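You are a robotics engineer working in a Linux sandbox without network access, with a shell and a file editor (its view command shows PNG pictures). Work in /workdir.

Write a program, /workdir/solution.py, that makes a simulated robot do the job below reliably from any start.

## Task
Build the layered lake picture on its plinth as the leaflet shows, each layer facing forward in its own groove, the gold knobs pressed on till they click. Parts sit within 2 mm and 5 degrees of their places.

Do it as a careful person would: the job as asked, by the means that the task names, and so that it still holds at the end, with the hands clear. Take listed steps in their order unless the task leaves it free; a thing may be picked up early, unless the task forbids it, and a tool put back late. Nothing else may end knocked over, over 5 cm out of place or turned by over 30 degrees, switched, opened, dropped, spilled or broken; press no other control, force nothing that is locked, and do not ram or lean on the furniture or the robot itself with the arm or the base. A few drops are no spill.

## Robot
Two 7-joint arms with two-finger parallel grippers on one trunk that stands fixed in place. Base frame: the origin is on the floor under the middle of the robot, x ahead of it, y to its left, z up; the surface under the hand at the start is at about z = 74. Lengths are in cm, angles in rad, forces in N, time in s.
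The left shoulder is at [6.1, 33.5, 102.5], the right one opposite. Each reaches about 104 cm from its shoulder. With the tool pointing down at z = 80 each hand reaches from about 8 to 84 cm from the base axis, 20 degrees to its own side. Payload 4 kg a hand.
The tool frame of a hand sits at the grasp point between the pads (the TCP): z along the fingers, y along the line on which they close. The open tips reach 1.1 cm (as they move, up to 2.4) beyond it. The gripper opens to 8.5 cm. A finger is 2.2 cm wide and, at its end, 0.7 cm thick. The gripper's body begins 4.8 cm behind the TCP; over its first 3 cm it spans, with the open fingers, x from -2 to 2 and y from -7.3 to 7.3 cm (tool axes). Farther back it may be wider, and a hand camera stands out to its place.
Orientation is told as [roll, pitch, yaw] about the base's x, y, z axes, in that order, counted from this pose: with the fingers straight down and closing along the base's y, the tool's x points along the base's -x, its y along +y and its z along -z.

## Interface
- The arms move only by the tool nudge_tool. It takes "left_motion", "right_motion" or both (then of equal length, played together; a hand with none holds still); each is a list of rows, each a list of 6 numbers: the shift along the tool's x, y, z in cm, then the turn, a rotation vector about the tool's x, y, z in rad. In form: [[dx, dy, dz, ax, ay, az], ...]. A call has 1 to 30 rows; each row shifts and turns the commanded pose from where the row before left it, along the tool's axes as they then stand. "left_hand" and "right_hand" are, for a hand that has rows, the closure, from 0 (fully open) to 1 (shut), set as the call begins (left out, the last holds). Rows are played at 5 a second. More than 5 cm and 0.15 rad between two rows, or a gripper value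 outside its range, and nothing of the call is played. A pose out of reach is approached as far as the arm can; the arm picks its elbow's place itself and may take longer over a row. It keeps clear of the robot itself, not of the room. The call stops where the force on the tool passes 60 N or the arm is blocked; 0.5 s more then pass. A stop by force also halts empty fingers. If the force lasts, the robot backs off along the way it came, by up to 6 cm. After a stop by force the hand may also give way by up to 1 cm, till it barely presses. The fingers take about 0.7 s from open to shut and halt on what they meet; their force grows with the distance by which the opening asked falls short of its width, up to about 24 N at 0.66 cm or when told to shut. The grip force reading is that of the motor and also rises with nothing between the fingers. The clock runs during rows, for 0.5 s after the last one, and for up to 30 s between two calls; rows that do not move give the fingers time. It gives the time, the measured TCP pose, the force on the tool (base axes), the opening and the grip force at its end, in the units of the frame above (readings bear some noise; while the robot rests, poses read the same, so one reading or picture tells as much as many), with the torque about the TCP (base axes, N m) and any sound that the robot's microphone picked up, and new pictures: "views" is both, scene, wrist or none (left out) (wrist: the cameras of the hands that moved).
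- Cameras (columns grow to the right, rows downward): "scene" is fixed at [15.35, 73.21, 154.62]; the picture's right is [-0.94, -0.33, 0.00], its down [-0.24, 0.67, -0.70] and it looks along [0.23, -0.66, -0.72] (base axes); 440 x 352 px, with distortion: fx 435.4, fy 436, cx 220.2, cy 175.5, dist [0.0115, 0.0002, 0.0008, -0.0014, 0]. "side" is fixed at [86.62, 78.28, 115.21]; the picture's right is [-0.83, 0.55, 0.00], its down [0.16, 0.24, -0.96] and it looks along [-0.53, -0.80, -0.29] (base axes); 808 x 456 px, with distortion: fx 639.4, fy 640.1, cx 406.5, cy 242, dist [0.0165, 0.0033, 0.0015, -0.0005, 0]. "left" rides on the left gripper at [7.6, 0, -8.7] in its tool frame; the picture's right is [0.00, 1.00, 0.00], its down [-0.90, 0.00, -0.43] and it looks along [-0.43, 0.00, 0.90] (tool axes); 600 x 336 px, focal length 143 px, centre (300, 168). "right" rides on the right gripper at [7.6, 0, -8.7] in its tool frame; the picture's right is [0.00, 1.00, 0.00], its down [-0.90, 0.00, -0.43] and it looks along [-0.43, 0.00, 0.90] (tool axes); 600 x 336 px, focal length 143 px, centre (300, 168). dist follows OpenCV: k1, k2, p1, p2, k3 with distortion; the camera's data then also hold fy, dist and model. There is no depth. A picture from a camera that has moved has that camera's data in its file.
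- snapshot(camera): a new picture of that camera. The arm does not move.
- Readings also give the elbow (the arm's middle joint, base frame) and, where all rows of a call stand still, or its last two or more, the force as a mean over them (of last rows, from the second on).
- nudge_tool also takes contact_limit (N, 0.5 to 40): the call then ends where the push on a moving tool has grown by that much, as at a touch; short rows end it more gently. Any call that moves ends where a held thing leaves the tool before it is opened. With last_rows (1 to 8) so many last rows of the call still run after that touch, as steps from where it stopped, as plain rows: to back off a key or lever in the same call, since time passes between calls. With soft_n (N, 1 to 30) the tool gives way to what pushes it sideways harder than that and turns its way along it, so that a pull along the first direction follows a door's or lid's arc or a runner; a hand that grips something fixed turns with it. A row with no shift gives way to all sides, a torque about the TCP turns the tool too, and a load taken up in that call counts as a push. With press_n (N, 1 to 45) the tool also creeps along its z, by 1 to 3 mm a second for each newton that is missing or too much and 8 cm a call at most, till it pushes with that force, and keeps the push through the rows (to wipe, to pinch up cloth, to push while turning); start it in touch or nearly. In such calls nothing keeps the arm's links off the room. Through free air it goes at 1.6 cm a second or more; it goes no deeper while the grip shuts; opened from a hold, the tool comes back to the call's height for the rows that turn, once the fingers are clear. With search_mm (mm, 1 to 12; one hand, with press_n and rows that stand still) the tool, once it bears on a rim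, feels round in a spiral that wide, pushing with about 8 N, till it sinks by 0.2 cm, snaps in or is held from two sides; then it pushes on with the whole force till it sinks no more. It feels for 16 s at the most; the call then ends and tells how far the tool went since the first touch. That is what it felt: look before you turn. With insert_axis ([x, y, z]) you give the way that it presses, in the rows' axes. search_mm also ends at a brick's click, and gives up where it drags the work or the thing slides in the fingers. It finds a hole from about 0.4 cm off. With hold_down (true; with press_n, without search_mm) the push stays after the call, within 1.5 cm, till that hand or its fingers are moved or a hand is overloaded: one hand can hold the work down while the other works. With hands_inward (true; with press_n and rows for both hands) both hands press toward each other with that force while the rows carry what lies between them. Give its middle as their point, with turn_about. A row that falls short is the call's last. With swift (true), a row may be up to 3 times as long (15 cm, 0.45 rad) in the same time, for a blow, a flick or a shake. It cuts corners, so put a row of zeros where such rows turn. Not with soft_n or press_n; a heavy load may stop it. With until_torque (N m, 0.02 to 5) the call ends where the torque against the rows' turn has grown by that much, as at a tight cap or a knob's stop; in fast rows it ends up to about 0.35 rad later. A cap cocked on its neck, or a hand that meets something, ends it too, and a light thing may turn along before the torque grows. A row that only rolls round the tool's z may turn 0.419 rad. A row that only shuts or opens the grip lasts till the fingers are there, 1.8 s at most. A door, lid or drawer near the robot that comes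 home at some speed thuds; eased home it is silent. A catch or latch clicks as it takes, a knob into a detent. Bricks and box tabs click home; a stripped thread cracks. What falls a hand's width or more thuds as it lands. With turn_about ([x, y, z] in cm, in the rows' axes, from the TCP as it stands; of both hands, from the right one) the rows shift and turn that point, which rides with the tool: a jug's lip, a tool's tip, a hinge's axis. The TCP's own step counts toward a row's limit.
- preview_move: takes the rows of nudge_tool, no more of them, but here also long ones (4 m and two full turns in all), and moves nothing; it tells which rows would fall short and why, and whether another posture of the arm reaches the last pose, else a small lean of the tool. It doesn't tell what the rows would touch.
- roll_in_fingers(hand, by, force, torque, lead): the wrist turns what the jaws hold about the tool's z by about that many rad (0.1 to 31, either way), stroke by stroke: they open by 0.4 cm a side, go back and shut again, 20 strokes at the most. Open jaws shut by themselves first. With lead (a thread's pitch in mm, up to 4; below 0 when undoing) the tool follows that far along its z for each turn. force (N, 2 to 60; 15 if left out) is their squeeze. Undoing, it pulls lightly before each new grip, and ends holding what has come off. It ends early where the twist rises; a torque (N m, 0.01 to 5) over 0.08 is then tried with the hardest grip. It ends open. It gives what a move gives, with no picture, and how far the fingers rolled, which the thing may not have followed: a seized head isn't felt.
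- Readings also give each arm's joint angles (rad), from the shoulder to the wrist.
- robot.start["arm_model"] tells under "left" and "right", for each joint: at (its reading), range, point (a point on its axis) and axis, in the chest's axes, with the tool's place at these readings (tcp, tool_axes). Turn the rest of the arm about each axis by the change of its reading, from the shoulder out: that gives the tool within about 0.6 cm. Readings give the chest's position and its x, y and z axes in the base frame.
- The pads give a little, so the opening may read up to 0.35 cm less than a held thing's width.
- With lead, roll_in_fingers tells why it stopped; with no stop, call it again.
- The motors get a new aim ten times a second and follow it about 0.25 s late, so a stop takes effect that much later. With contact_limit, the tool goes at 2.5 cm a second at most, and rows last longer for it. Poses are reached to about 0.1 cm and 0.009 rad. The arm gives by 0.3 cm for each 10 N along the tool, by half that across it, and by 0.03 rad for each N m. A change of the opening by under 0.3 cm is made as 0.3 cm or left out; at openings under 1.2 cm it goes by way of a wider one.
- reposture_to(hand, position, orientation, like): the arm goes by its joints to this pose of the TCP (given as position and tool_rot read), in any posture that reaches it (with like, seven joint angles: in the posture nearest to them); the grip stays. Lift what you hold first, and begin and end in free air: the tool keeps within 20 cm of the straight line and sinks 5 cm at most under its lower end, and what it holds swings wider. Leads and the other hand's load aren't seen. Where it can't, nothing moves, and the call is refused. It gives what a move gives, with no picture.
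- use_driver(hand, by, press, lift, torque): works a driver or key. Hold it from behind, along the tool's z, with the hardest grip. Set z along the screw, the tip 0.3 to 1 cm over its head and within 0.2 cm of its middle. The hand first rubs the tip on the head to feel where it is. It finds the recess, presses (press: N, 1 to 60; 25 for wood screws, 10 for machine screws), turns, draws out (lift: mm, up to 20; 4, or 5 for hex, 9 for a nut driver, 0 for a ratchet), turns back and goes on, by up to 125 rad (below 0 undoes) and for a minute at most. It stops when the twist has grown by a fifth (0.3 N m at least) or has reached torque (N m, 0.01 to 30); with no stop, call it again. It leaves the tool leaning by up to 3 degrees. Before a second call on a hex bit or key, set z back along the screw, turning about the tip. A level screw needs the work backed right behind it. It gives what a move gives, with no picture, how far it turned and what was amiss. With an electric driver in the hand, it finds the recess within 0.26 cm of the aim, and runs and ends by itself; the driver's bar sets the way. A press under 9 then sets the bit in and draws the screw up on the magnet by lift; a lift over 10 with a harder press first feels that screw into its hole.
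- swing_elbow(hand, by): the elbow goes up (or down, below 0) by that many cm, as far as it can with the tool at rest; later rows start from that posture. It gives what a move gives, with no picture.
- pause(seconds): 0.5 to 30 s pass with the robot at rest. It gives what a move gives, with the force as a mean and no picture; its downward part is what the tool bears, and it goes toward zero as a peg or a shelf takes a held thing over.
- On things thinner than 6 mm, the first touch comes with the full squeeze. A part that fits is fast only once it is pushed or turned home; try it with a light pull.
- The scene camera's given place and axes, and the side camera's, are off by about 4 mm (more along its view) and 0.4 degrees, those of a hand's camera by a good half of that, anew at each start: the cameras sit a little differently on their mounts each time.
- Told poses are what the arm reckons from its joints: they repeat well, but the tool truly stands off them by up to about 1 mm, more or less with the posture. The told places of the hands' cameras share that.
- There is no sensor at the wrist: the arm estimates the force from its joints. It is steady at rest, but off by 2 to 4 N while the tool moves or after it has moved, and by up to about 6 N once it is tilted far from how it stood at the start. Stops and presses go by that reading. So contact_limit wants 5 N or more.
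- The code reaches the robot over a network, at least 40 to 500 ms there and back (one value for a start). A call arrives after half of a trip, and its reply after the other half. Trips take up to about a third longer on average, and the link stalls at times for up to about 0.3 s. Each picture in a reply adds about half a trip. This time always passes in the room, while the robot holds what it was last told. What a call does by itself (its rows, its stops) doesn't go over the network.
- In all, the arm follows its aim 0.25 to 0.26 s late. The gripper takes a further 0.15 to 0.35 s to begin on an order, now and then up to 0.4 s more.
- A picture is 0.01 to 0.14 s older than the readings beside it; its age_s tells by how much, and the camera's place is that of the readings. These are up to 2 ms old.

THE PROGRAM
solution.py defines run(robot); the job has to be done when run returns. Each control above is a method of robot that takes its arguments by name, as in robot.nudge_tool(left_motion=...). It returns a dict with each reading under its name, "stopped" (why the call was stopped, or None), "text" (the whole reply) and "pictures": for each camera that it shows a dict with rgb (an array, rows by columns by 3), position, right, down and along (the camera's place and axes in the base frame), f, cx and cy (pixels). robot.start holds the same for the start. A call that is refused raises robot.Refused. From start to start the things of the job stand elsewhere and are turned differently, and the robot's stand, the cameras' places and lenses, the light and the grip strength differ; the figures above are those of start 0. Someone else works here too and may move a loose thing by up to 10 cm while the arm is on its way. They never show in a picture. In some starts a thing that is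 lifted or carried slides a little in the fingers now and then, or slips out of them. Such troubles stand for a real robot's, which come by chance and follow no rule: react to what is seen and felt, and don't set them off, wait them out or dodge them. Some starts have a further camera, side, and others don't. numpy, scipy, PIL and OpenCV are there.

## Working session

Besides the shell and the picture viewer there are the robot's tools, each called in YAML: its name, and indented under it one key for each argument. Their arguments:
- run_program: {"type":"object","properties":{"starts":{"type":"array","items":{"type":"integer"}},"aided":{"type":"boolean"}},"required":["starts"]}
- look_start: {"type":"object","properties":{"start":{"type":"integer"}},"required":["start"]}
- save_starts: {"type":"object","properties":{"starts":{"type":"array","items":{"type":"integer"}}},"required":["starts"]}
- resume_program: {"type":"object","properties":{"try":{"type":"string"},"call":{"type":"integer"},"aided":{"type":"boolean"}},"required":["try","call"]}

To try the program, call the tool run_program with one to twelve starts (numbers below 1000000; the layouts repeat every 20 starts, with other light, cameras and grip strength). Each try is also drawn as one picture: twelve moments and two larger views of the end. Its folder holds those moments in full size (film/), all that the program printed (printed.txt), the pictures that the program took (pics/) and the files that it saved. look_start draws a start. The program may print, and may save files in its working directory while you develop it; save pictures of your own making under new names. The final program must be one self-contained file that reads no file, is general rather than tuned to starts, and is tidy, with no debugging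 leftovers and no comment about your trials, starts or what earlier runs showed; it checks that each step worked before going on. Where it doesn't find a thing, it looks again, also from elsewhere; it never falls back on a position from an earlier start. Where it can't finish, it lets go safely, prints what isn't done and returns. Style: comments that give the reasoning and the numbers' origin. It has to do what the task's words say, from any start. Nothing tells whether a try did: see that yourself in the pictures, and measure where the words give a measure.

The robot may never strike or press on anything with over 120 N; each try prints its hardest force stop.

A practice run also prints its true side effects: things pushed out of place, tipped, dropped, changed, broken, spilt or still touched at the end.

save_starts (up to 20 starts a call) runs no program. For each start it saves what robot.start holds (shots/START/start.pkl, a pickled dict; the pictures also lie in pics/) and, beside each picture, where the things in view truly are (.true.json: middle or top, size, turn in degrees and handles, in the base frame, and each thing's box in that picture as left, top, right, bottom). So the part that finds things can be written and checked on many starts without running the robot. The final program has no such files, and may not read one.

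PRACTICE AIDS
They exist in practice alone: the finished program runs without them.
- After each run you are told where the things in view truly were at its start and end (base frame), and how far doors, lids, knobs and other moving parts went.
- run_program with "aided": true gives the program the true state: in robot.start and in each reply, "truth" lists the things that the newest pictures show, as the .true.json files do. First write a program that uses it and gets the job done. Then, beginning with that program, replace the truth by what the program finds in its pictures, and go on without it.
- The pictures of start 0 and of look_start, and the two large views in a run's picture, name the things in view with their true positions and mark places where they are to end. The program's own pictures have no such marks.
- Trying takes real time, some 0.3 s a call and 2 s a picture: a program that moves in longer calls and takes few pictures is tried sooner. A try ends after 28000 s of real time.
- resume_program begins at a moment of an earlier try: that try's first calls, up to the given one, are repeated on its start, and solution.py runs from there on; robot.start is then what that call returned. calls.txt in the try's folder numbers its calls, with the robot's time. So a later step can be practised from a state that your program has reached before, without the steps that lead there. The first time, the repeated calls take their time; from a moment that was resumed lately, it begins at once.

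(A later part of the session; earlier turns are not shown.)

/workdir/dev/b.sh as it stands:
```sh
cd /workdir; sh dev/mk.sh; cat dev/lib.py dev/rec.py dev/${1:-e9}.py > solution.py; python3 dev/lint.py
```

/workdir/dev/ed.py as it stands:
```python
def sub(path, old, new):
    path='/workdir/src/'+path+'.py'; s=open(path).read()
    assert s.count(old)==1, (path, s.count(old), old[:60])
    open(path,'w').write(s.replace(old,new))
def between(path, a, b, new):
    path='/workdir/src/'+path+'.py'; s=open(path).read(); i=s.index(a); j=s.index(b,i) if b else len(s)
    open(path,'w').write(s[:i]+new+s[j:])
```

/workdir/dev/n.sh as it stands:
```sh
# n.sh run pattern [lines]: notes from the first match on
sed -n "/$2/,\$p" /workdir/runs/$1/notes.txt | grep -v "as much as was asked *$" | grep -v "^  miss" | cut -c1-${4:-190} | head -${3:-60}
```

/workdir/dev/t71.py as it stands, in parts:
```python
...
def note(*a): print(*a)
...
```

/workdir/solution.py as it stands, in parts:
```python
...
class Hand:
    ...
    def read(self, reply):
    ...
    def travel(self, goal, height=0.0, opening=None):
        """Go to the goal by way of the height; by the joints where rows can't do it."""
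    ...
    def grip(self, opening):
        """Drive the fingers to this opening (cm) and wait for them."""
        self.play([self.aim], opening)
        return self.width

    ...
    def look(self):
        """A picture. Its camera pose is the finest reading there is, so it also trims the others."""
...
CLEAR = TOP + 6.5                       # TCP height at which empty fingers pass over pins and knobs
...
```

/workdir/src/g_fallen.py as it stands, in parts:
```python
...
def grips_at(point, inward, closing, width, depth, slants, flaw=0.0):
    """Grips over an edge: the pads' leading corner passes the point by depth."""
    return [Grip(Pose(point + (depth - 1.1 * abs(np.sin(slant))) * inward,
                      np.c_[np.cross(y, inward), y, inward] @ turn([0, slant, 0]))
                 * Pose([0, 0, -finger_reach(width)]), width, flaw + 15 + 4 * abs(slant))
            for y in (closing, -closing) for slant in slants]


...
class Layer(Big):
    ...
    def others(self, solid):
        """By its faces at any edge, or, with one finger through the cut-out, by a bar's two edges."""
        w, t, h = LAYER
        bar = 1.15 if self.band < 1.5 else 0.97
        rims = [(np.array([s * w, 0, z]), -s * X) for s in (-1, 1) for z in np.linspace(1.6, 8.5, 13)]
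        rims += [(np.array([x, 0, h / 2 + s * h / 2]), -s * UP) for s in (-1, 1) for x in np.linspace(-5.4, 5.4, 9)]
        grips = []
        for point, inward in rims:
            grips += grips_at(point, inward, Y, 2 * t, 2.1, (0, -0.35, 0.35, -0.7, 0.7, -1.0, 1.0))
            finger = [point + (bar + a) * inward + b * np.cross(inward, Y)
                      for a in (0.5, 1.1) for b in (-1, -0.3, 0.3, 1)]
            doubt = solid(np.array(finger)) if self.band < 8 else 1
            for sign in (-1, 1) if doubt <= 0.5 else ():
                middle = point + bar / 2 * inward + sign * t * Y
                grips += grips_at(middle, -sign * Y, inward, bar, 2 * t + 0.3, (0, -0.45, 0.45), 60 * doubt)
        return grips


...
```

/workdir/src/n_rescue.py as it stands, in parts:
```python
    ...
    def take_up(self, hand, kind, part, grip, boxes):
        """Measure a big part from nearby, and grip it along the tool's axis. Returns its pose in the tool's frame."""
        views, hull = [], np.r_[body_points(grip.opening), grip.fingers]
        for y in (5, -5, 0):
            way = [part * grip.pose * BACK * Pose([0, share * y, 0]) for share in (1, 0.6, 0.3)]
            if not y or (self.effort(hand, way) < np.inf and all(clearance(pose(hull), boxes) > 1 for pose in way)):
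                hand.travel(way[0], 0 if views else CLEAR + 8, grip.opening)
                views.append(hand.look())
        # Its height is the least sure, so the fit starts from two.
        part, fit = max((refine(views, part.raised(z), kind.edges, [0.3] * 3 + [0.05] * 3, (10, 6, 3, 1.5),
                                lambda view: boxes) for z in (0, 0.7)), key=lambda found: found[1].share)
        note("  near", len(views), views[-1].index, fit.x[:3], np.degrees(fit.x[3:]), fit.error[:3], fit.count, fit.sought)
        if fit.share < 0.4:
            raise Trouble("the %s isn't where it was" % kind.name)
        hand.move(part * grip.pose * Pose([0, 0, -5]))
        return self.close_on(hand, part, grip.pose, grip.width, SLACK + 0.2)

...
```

```bash
cd /workdir; sed -n 1,78p src/b_arm.py | cut -c1-130; sed -n 165,251p src/b_arm.py | cut -c1-130; sed -n 335,347p runs/045_start502/calls.txt
```

```text
# ---------------------------------------------------------------- arms

class Chain:
    """Kinematics of one arm, from the model given with the start."""

    def __init__(self, start, side):
        model = start["arm_model"][side]
        chest = Pose(start["chest position"], np.array(start["chest axes"]).T)
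        self.q0 = np.array(model["at"])
        self.limits = np.array(model["range"])
        self.points = chest(model["point"])
        self.axes = np.array([unit(chest.R @ a) for a in model["axis"]])
        axes = Rotation.from_matrix(np.array(model["tool_axes"]).T).as_matrix()
        self.tool = chest * Pose(model["tcp"], axes)
        self.wrist = np.linalg.norm(self.tool.p - self.points[5])
        # Shoulder to wrist, with the elbow still bent by half a radian.
        self.span = 0.968 * np.linalg.norm(np.diff(self.points[1::2], axis=0), axis=1).sum()
        self.wall = -np.inf           # the y of a wall on the robot's right

    def ceiling(self, pose):
        """The greatest height at which the arm can hold the tool over this place."""
        wrist = pose.p - self.wrist * pose.R[:, 2] - self.points[1]
        rise = self.span ** 2 - wrist[0] ** 2 - wrist[1] ** 2
        return pose.p[2] - wrist[2] + np.sqrt(rise) if rise > 0 else -np.inf

    def forward(self, q):
        R, t, points, axes = np.eye(3), np.zeros(3), [], []
        for point, axis, angle in zip(self.points, self.axes, q - self.q0):
            points.append(R @ point + t)
            axes.append(R @ axis)
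            step = turn(axis * angle)
            t = t + R @ (point - step @ point)
            R = R @ step
        return Pose(t, R) * self.tool, np.array(points), np.array(axes)

    def error(self, pose, q):
        """The way from the tool to the pose, and the Jacobian; 30 cm count as one radian."""
        now, points, axes = self.forward(q)
        error = np.r_[(pose.p - now.p) / 30, cv2.Rodrigues(pose.R @ now.R.T)[0].ravel()]
        return error, np.vstack([np.cross(axes, now.p - points).T / 30, axes.T])

    def solve(self, pose, q):
        """Newton steps from q; the third joint (the elbow's swing) stays as it is."""
        q = np.array(q, float)
        for _ in range(30):
            error, J = self.error(pose, q)
            if np.linalg.norm(error) < 5e-4:
                return q
            J[:, 2] = 0
            step = np.linalg.solve(J.T @ J + 1e-4 * np.eye(7), J.T @ error)
            q += step * min(1.0, 0.6 / np.abs(step).max())
        return None

    def follow(self, poses, q):
        """The joints after these poses, moving as little as they can, as rows move them.

        None if a joint comes near its stop or the arm nearly stretches or straightens its wrist.
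        """
        q = np.array(q, float)
        least = min(0.12, self.room(q) - 0.01)
        for pose in poses:
            for _ in range(2):
                error, J = self.error(pose, q)
                q += J.T @ np.linalg.solve(J @ J.T + 1e-4 * np.eye(6), error)
            if np.linalg.norm(error) > 0.03 or self.room(q) < least or q[3] < 0.3:
                return None
        return q if self.off_wall(q) else None

    def off_wall(self, q):
        """Whether the elbow, some 5 cm thick, keeps clear of the wall."""
        return self.forward(q)[1][3, 1] > self.wall + 8

    def room(self, q):
        """Least distance of a joint from its stop (rad). The elbow needs far less: the pose fixes its bend."""
        return np.minimum(q - self.limits[:, 0], (self.limits[:, 1] - q) * [1, 1, 1, 6, 1, 1, 1]).min()

        for _ in range(2):
            off = self.aim.inv * self.pose
            off = np.r_[off.p, turn_of(off.R)]
            short = self.sure and (np.linalg.norm(off[:3]) > 0.4 or np.linalg.norm(off[3:]) > 0.02)
            if not short:
                self.aim = self.aim.moved(off * (0.4 if self.sure else 1.0))
                self.sure = True
                return
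            self.check(self.play([self.aim] * 3))         # it may only be lagging
        self.aim, self.sure = self.pose, False
        raise Awkward("the %s hand fell short of its aim" % self.side)

    def advance(self, goal, step, force):
        """Straight to the goal, or till something bears. Returns whether it did."""
        stopped = self.play(self.line(goal, step), contact_limit=force)
        if stopped and "as much as was asked" not in stopped:
            self.check(stopped)
        return bool(stopped)

    def lower(self, z, step=0.4, force=6):
        return self.advance(self.aim.at_height(z), step, force)

    def touch(self, z):
        """Lower a held part so slowly that it won't be pushed along in the pads. Returns the height reached."""
        self.lower(z, 0.1, 5)
        return self.pose.p[2]

    def feed(self, aim, rim, end, shifts):
        """Lower a part past a rim, down to the end (both heights of the TCP). Returns whether it went in.

        Where it lands on the rim it is lifted, and tried again at the next shift.
        """
        ahead = about_z(aim.yaw)
        for shift in shifts:
            self.move(self.aim.at_height(rim + 0.35), aim.shifted(ahead @ shift).at_height(rim + 0.35))
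            # 0.35 cm too deep means about 4 N, whatever the force reading does.
            self.lower(rim - 0.35, 0.15, 5)
            if self.pose.p[2] < rim - 0.15 and self.touch(end) < rim - 0.6 * (rim - end):
                note("  fed", shift, self.pose.p - aim.p, "%.2f %.2f" % (rim - self.pose.p[2], rim - end))
                return True
            note("  miss", shift, self.pose.p - aim.p, "%.2f" % (rim - self.pose.p[2]))
        return False

    def press(self, force, rows=5, **options):
        """Push straight down with this force, however the tool leans. Returns whether something clicked."""
        down = (self.aim.R.T @ -UP).tolist()
        stopped = self.play([self.aim] * rows, press_n=force, insert_axis=down, **options)
        if stopped and "left the tool" in stopped:
            self.check(stopped)
        return any(sound in str(self.reply.get("heard")) for sound in ("snap", "click"))

    def move(self, *legs, opening=None, **options):
        """Straight moves that end in free air; a leg is a pose or (pose, cm per row)."""
        poses = []
        for leg in legs:
            goal, step = leg if isinstance(leg, tuple) else (leg, 4.0)
            poses += self.line(goal, step, poses[-1] if poses else None)
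        self.arrive(self.play(poses, opening, **options))

    def route(self, goal, height, start, q):
        """Rows up to the height, across and down, and the joints after them; None if there are none.

        The tool turns about the vertical the short way, or the long way if a joint forbids that.
        Far out, the way sinks under the height as far as the arm's length demands.
        """
        def lowered(pose):
            return pose.at_height(min(pose.p[2], max(self.chain.ceiling(pose), min(start.p[2], goal.p[2]))))

        first, over = (pose.at_height(max(height, pose.p[2])) for pose in (start, goal))
        up = self.line(lowered(first), start=start) if lowered(first).p[2] > start.p[2] else []
        down = self.line(goal, start=lowered(over)) if lowered(over).p[2] > goal.p[2] else []
        whole = over.R @ first.R.T
        short = np.arctan2(whole[1, 0] - whole[0, 1], whole[0, 0] + whole[1, 1])
        tilt = turn_of((about_z(short) @ first.R).T @ over.R)
        way = max(np.linalg.norm(over.p - first.p), np.linalg.norm(lowered(over).p - lowered(first).p))
        for spin in (short, short - np.copysign(2 * np.pi, short)):
            n = int(max(1, np.ceil(way / 4.0), np.ceil((abs(spin) + np.linalg.norm(tilt)) / 0.145)))
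            rows = list(up)
            for k in np.arange(1, n + 1) / n:
                pose = Pose(first.p + (over.p - first.p) * k, about_z(spin * k) @ first.R @ turn(tilt * k))
                rows += self.line(lowered(pose), 4.9, rows[-1] if rows else start)
            rows += down or self.line(goal, start=rows[-1])[int(np.allclose(goal.p, rows[-1].p)):]
            end = self.chain.follow(rows, q)
            if end is not None:
                return rows, end
        return None

335 588.1 s nudge_tool
336 589.1 s nudge_tool
337 590.1 s nudge_tool
338 591.1 s nudge_tool
339 591.3 s snapshot
340 592.3 s nudge_tool
341 593.2 s nudge_tool
342 594.2 s nudge_tool
343 595.2 s nudge_tool
344 602.0 s nudge_tool
345 608.6 s nudge_tool
346 615.3 s nudge_tool
347 621.9 s nudge_tool
```

```bash
cd /workdir; grep -n "def reach" -A22 src/*.py | cut -d- -f2- | cut -c1-130; grep -n "def recover" -A42 src/*.py | cut -d- -f2- | cut -c1-130; sed -n 347,362p runs/045_start502/calls.txt; grep -n "def call" -A22 src/b_arm.py | cut -c1-130
```

```text
src/m_builder.py:92:    def reach(self, hand, poses, height, extra=0.0):
93-        """Go to the easiest of these poses to which there is a way."""
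94-        efforts = np.array([self.effort(hand, [pose]) for pose in poses]) + extra
95-        for k in np.argsort(efforts)[:min(np.isfinite(efforts).sum(), 3)]:
96-            with suppress(Awkward):
97-                return hand.travel(poses[k], height)
98-        raise Awkward("out of the %s hand's reach" % hand.side)
99-
100-    def strain(self, hand, kind, grip, seats):
101-        """The least effort of bringing a part to a seat in this grip, from the height at which it is measured."""
102-        return min(self.effort(hand, [(self.plinth * seat * grip.pose).raised(z) for z in (kind.rise, 0)])
103-                   for seat in seats)
104-
105-    def easiest_grip(self, hand, kind, part, seats):
106-        """The tool's pose on a part, and the width, of the grip that best suits its place and one of its seats."""
107-        ways = list(product(kind.usual[:kind.plain], seats))
108-        grip, _ = self.easiest(hand, ways, lambda way: [part * way[0].pose, self.plinth * way[1] * way[0].pose],
109-                               [grip.flaw + 50 * np.isinf(self.strain(hand, kind, grip, [seat]))
110-                                for grip, seat in ways])
111-        return grip.pose, grip.width
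112-
113-    def look_down(self, hand, point, z, yaws=np.arange(8) * np.pi / 4):
114-        """A picture from over the point; from lower down if the arm can't hold the camera so high."""
src/o_small.py:410:    def recover(self, hand):
411-        """After a failed step: put back what the hand holds, and take the hand up."""
412-        if hand.origin and hand.width > 0.15:
413-            place, opening = hand.origin
414-            try:
415-                self.park(self.other(hand))
416-                hand.travel(place.raised(5), hand.safe)
417-            except Trouble:
418-                place = place.at_height(TABLE + 2.5)        # then wherever it is, but set down, not dropped
419-            hand.touch(place.p[2])
420-            hand.let_go(opening, 4)
421-        hand.origin, hand.safe, self.overview = None, CLEAR, None
422-        # Where the other arm or a joint's stop is in the way, the hand rises nearer to its own side.
423-        inward = unit((hand.chain.points[1] + [36, 0, 0] - hand.aim.p) * [1, 1, 0])
424-        for shift in (0, 5, 10):
425-            with suppress(Awkward):
426-                pose = hand.aim.shifted(shift * inward)
427-                return hand.move(pose.at_height(max(pose.p[2], min(CLEAR, hand.chain.ceiling(pose)))))
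428-
429-    def attempt(self, step, hand, *arguments):
430-        """Do a step; where it fails, start it afresh. A knob or rose may then go to the other hand."""
431-        self.last, self.astray, self.hints, self.active = None, False, [], hand
432-        for tries in range(12):
433-            try:
434-                note("==", step.__name__, [getattr(a, "name", a) for a in arguments], hand.side, hand.robot.n, "t%.0f" % hand.
435-                if not self.astray:
436-                    self.use(hand)
437-                return step(hand, *arguments)
438-            except FAILURES as why:
439-                reason = why
440-                note("!!", step.__name__, why, hand.robot.n, traceback.format_exc()[-400:] * (not isinstance(why, Trouble)))
441-                print("Trying again: %s." % why)
442-                # A big part that has fallen, or has failed twice from its place in the kit, is sought anew.
443-                if self.last and isinstance(why, Lost):
444-                    self.last = self.active.pose * self.active.held
445-                self.astray = bool(self.last and (self.astray or tries or isinstance(why, Lost)))
446-                with suppress(*FAILURES):
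447-                    self.active.look()
448-                    self.recover(self.active)
449-                if step in (self.set_knob, self.set_rose) and isinstance(why, Awkward):
450-                    hand = self.other(hand)
451-        raise GiveUp(reason)
452-
347 621.9 s nudge_tool
348 628.5 s nudge_tool
349 635.1 s nudge_tool
350 641.8 s nudge_tool
351 648.4 s nudge_tool
352 655.0 s nudge_tool
353 661.7 s nudge_tool
354 663.2 s nudge_tool
355 664.5 s nudge_tool
356 665.4 s nudge_tool
357 667.1 s nudge_tool
358 671.0 s nudge_tool
359 674.8 s nudge_tool
360 674.9 s snapshot
361 676.8 s nudge_tool
362 677.0 s snapshot
117:    def call(self, control, **arguments):
118-        try:
119-            self.read(getattr(self.robot, control)(**arguments))
120-        except self.robot.Refused as why:
121-            raise Awkward("the %s arm refused a move: %s" % (self.side, why))
122-
123-    def play(self, poses, opening=None, **options):
124-        """Send the poses as rows. Returns why the call stopped, or None."""
125-        if opening is not None:
126-            self.closure = float(np.clip(1 - opening / 8.5, 0, 1))
127-        for first in range(0, len(poses), 30):
128-            rows, last = [], self.aim
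129-            for pose in poses[first:first + 30]:
130-                step = last.inv * pose
131-                rows.append([float(v) for v in np.r_[step.p, turn_of(step.R)]])
132-                last = pose
133-            arguments = {self.side + "_motion": rows, **options}
134-            if opening is not None and first == 0:
135-                arguments[self.side + "_hand"] = self.closure
136-            self.call("nudge_tool", **arguments)
137-            self.aim = last
138-            if self.reply["stopped"] or "press_n" in options or "soft_n" in options:
139-                self.aim, self.sure = self.pose, False
```

```bash
cd /workdir; cat > /tmp/t.py <<'EOF'
exec(open('/workdir/dev/ed.py').read())
sub('src/g_fallen.py','''            for sign in (-1, 1) if doubt <= 0.5 else ():
                middle = point + bar / 2 * inward + sign * t * Y
                grips += grips_at(middle, -sign * Y, inward, bar, 2 * t + 0.3, (0, -0.45, 0.45), 60 * doubt)
''','''            # The tips pass a bar that lies on the table by little; one that lies hollow could dodge so short a grip.
            for sign, (past, flaw) in product((-1, 1), ((0.3, 0), (1.1, -12))) if doubt <= 0.5 else ():
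                middle = point + bar / 2 * inward + sign * t * Y
                grips += grips_at(middle, -sign * Y, inward, bar, 2 * t + past, (0, -0.45, 0.45), 60 * doubt + flaw)
''')
sub('src/n_rescue.py','''                hand.travel(way[0], 0 if views else CLEAR + 8, grip.opening)
                views.append(hand.look())
''','''                with suppress(*[Awkward] * bool(y)):          # the looks from the sides can be done without
                    hand.travel(way[0], 0 if views else CLEAR + 8, grip.opening)
                    views.append(hand.look())
''')
EOF
python3 /tmp/t.py; grep -n "def sub" -A8 dev/ed.py; sh dev/b.sh e22; grep -c "1.1, -12" solution.py
```

```text
1:def sub(path, old, new):
2-    path='/workdir/src/'+path+'.py'; s=open(path).read()
3-    assert s.count(old)==1, (path, s.count(old), old[:60])
4-    open(path,'w').write(s.replace(old,new))
5-def between(path, a, b, new):
6-    path='/workdir/src/'+path+'.py'; s=open(path).read(); i=s.index(a); j=s.index(b,i) if b else len(s)
7-    open(path,'w').write(s[:i]+new+s[j:])
never used: ['TRUTH', 'build', 'os', 'run', 'truth']
unused in cue {'view'}
0Traceback (most recent call last):
  File "/tmp/t.py", line 2, in <module>
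    sub('src/g_fallen.py','''            for sign in (-1, 1) if doubt <= 0.5 else ():
    ~~~^^^^^^^^^^^^^^^^^^^^^^^^^^^^^^^^^^^^^^^^^^^^^^^^^^^^^^^^^^^^^^^^^^^^^^^^^^^^^^
                    middle = point + bar / 2 * inward + sign * t * Y
                    ^^^^^^^^^^^^^^^^^^^^^^^^^^^^^^^^^^^^^^^^^^^^^^^^
    ...<4 lines>...
                    grips += grips_at(middle, -sign * Y, inward, bar, 2 * t + past, (0, -0.45, 0.45), 60 * doubt + flaw)
                    ^^^^^^^^^^^^^^^^^^^^^^^^^^^^^^^^^^^^^^^^^^^^^^^^^^^^^^^^^^^^^^^^^^^^^^^^^^^^^^^^^^^^^^^^^^^^^^^^^^^^
    ''')
    ^^^^
  File "<string>", line 2, in sub
FileNotFoundError: [Errno 2] No such file or directory: '/workdir/src/src/g_fallen.py.py'
```

```bash
cd /workdir; sed -i "s#'src/g_fallen.py'#'g_fallen'#; s#'src/n_rescue.py'#'n_rescue'#; s#((0.3, 0), (1.1, -12))#((0.3, 8), (1.1, 0))#" /tmp/t.py; python3 /tmp/t.py; sh dev/b.sh e22; grep -c "(1.1, 0))" solution.py
```

```text
never used: ['TRUTH', 'build', 'os', 'run', 'truth']
unused in cue {'view'}
1
```

resume_program:
  try: "041_start502"
  call: 152
  aided: true

```text
start 502: the program ran to its end; ended at 447 s after 108 calls; force stops 0; side effects: none; picture: runs/046_start502/film.png
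truly, at the start (base frame, cm): picture plinth middle [39.2, 2.7, 75.2], turned 53.0 degrees; grooved frame side middle [51.5, -16.2, 81.5], turned -90.0 degrees; grooved frame side middle [51.5, -23.2, 81.5], turned -90.0 degrees; window mount middle [34.7, 27.9, 79.6], turned -88.0 degrees; reeds layer middle [42.3, 28.2, 79.6], turned -88.0 degrees; boat layer middle [49.9, 28.6, 79.6], turned -88.0 degrees; lake layer middle [30.9, 27.8, 79.6], turned -88.0 degrees; pines layer middle [53.7, 28.7, 79.6], turned -88.0 degrees; mountain layer middle [38.5, 28.1, 79.6], turned -88.0 degrees; sky layer middle [46.1, 28.4, 79.6], turned -88.0 degrees; open top plate middle [44.0, -31.3, 75.9], turned 0.0 degrees; pegged paper rose middle [32.3, -30.6, 76.1], turned 161.0 degrees; pegged paper rose middle [40.3, -16.7, 76.4], turned 44.0 degrees; gold knob middle [27.5, -25.5, 74.9], turned -102.0 degrees; gold knob middle [36.2, -9.6, 74.9], turned 178.0 degrees; picture frame board middle [44.0, -23.5, 75.2], turned -90.0 degrees
truly, at the end (base frame, cm): picture plinth middle [38.7, 3.4, 75.2], turned 57.0 degrees; grooved frame side middle [41.2, 9.9, 81.5], turned -123.0 degrees; grooved frame side middle [33.9, -1.4, 81.5], turned 58.0 degrees; window mount middle [34.7, 27.9, 79.6], turned -88.0 degrees; reeds layer middle [42.3, 28.2, 79.6], turned -88.0 degrees; boat layer middle [49.4, 28.6, 79.6], turned -88.0 degrees; lake layer middle [30.9, 27.8, 79.6], turned -88.0 degrees; pines layer middle [36.9, 4.6, 81.2], turned 57.0 degrees; mountain layer middle [36.2, 5.0, 81.2], turned 57.0 degrees; sky layer middle [35.5, 5.5, 81.2], turned 57.0 degrees; open top plate middle [44.0, -31.3, 75.9], turned 0.0 degrees; pegged paper rose middle [32.3,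 -30.6, 76.1], turned 161.0 degrees; pegged paper rose middle [40.3, -16.7, 76.4], turned 44.0 degrees; gold knob middle [27.5, -25.5, 74.9], turned -102.0 degrees; gold knob middle [36.2, -9.6, 74.9], turned 178.0 degrees; picture layer board middle [42.3, 28.2, 75.0], turned -88.0 degrees
Trying again: out of the left hand's reach.
Trying again: the fingers closed to 0.00 cm, not 0.97.
done
```

```bash
cd /workdir; sh dev/n.sh 046_start502 "." 50 170
```

```text
dict_values([3, -3, 2, 0, -2])
== set_layer ['pines layer'] left 0 t273
  sought plinth [38.5  3.6 76.4]
  plinth 0 [ 0.3   0.86 -0.  ] 4.02 [0.02 0.01] 164 190
  sought pines layer 4 [54.93 28.15 76.23] tilt 63 cost 0.10
  sought pines layer 4 [54.95 28.18 76.14] tilt 64 cost 0.09
  found 8 [54.83 28.13 75.99] tilt 68 yaw -88 368 440
  plan cost 64.0 left [5.96 1.95 6.2 ] [ 0. -1.  0.] 0.97 tilt 22 1
   NO WAY left take_up [57.31 27.31 85.74] [-0.38 -0.02 -0.93] [-0.93 -0.03  0.38] 100.7 [ 0.04  0.78  0.19  1.03 -0.14  1.35  1.7 ] [-0.05  0.98 -0.3   1.01  0.16  1.56 
   NO WAY left take_up [57.66 17.32 85.8 ] [-0.38 -0.02 -0.93] [-0.93 -0.03  0.38] 100.7 [ 0.04  0.78  0.19  1.03 -0.14  1.35  1.7 ] [ 0.23  1.    0.    0.91 -0.11  1.6  
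   NO WAY left take_up [57.48 22.32 85.77] [-0.38 -0.02 -0.93] [-0.93 -0.03  0.38] 100.7 [ 0.04  0.78  0.19  1.03 -0.14  1.35  1.7 ] [ 0.04  1.   -0.3   0.97  0.14  1.57 
!! set_layer out of the left hand's reach 18 
== set_layer ['pines layer'] left 20 t309
  sought pines layer 4 [54.9  28.1  76.28] tilt 63 cost 0.07
  sought pines layer 4 [54.9  28.17 76.29] tilt 63 cost 0.09
  found 17 [54.82 28.12 75.96] tilt 68 yaw -88 379 440
  plan cost 87.5 left [-5.96  2.19  7.24] [ 0.   -0.9  -0.43] 0.97 tilt 4 5
  near 3 20 [ 0.05 -0.11 -0.03] [-0.44 -0.09  0.19] [0.01 0.03 0.01] 251 263
  gripped 0.00 32 N [-0.04  0.05  0.  ]
!! set_layer the fingers closed to 0.00 cm, not 0.97 47 
== set_layer ['pines layer'] left 49 t355
  sought pines layer 4 [55.68 27.88 75.58] tilt 71 cost 0.11
  sought pines layer 4 [55.81 28.2  75.86] tilt 73 cost 0.11
  found 29 [55.67 27.97 75.79] tilt 74 yaw -79 368 440
  plan cost 54.9 left [5.96 1.95 6.2 ] [ 0. -1.  0.] 0.97 tilt 17 1
   #67 t390 repos l {'hand': 'left'} [ 52.85  25.92 104.78] F [ 0.9  0.4 -2.4] w 2.21  [ 0.11  0.63 -0.01  1.   -0.04  1.8   2.83]
  near 3 32 [0.47 0.5  0.94] [ 6.84 -4.99 -0.56] [0.03 0.07 0.02] 118 227
  gripped 0.85 39 N [-0.    0.04  0.04]
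  ~true in hand 33 pines layer [-2.79  6.13  1.97] tilt 77
  near 3 36 [ 0.13 -0.06 -1.69] [-3.07  1.04 -0.53] [0.04 0.01 0.04] 178 231
  gripped 0.24 33 N [ 0.01 -0.02  0.06]
  ~true in hand 37 pines layer [-0.03  0.2   4.11] tilt 42
  ~true in hand 38 pines layer [-0.12 -0.04  4.15] tilt 1
  plinth 38 [ 0.24  0.02 -0.05] 0.01 [0.01 0.02] 132 146
  swing 38 0.6
  give 0.00 0.00 False
  give 0.02 0.00 False
  give 0.03 0.00 False
  give 0.03 0.00 False
  felt 0.05
  plinth 39 [ 0.03  0.02 -0.01] 0.33 [0.01 0.01] 123 130
```

```bash
cd /workdir; python3 dev/fin.py; python3 dev/lint.py dev/final.py; cp dev/final.py solution.py; cp solution.py bak/solution_047.py; rm -rf bak/src_046 bak/solution_046.py; cp -r src bak/src_047; grep -c "note(" solution.py
```

```text
2764 lines; long: []
never used: ['run']
unused in cue {'view'}
0
```

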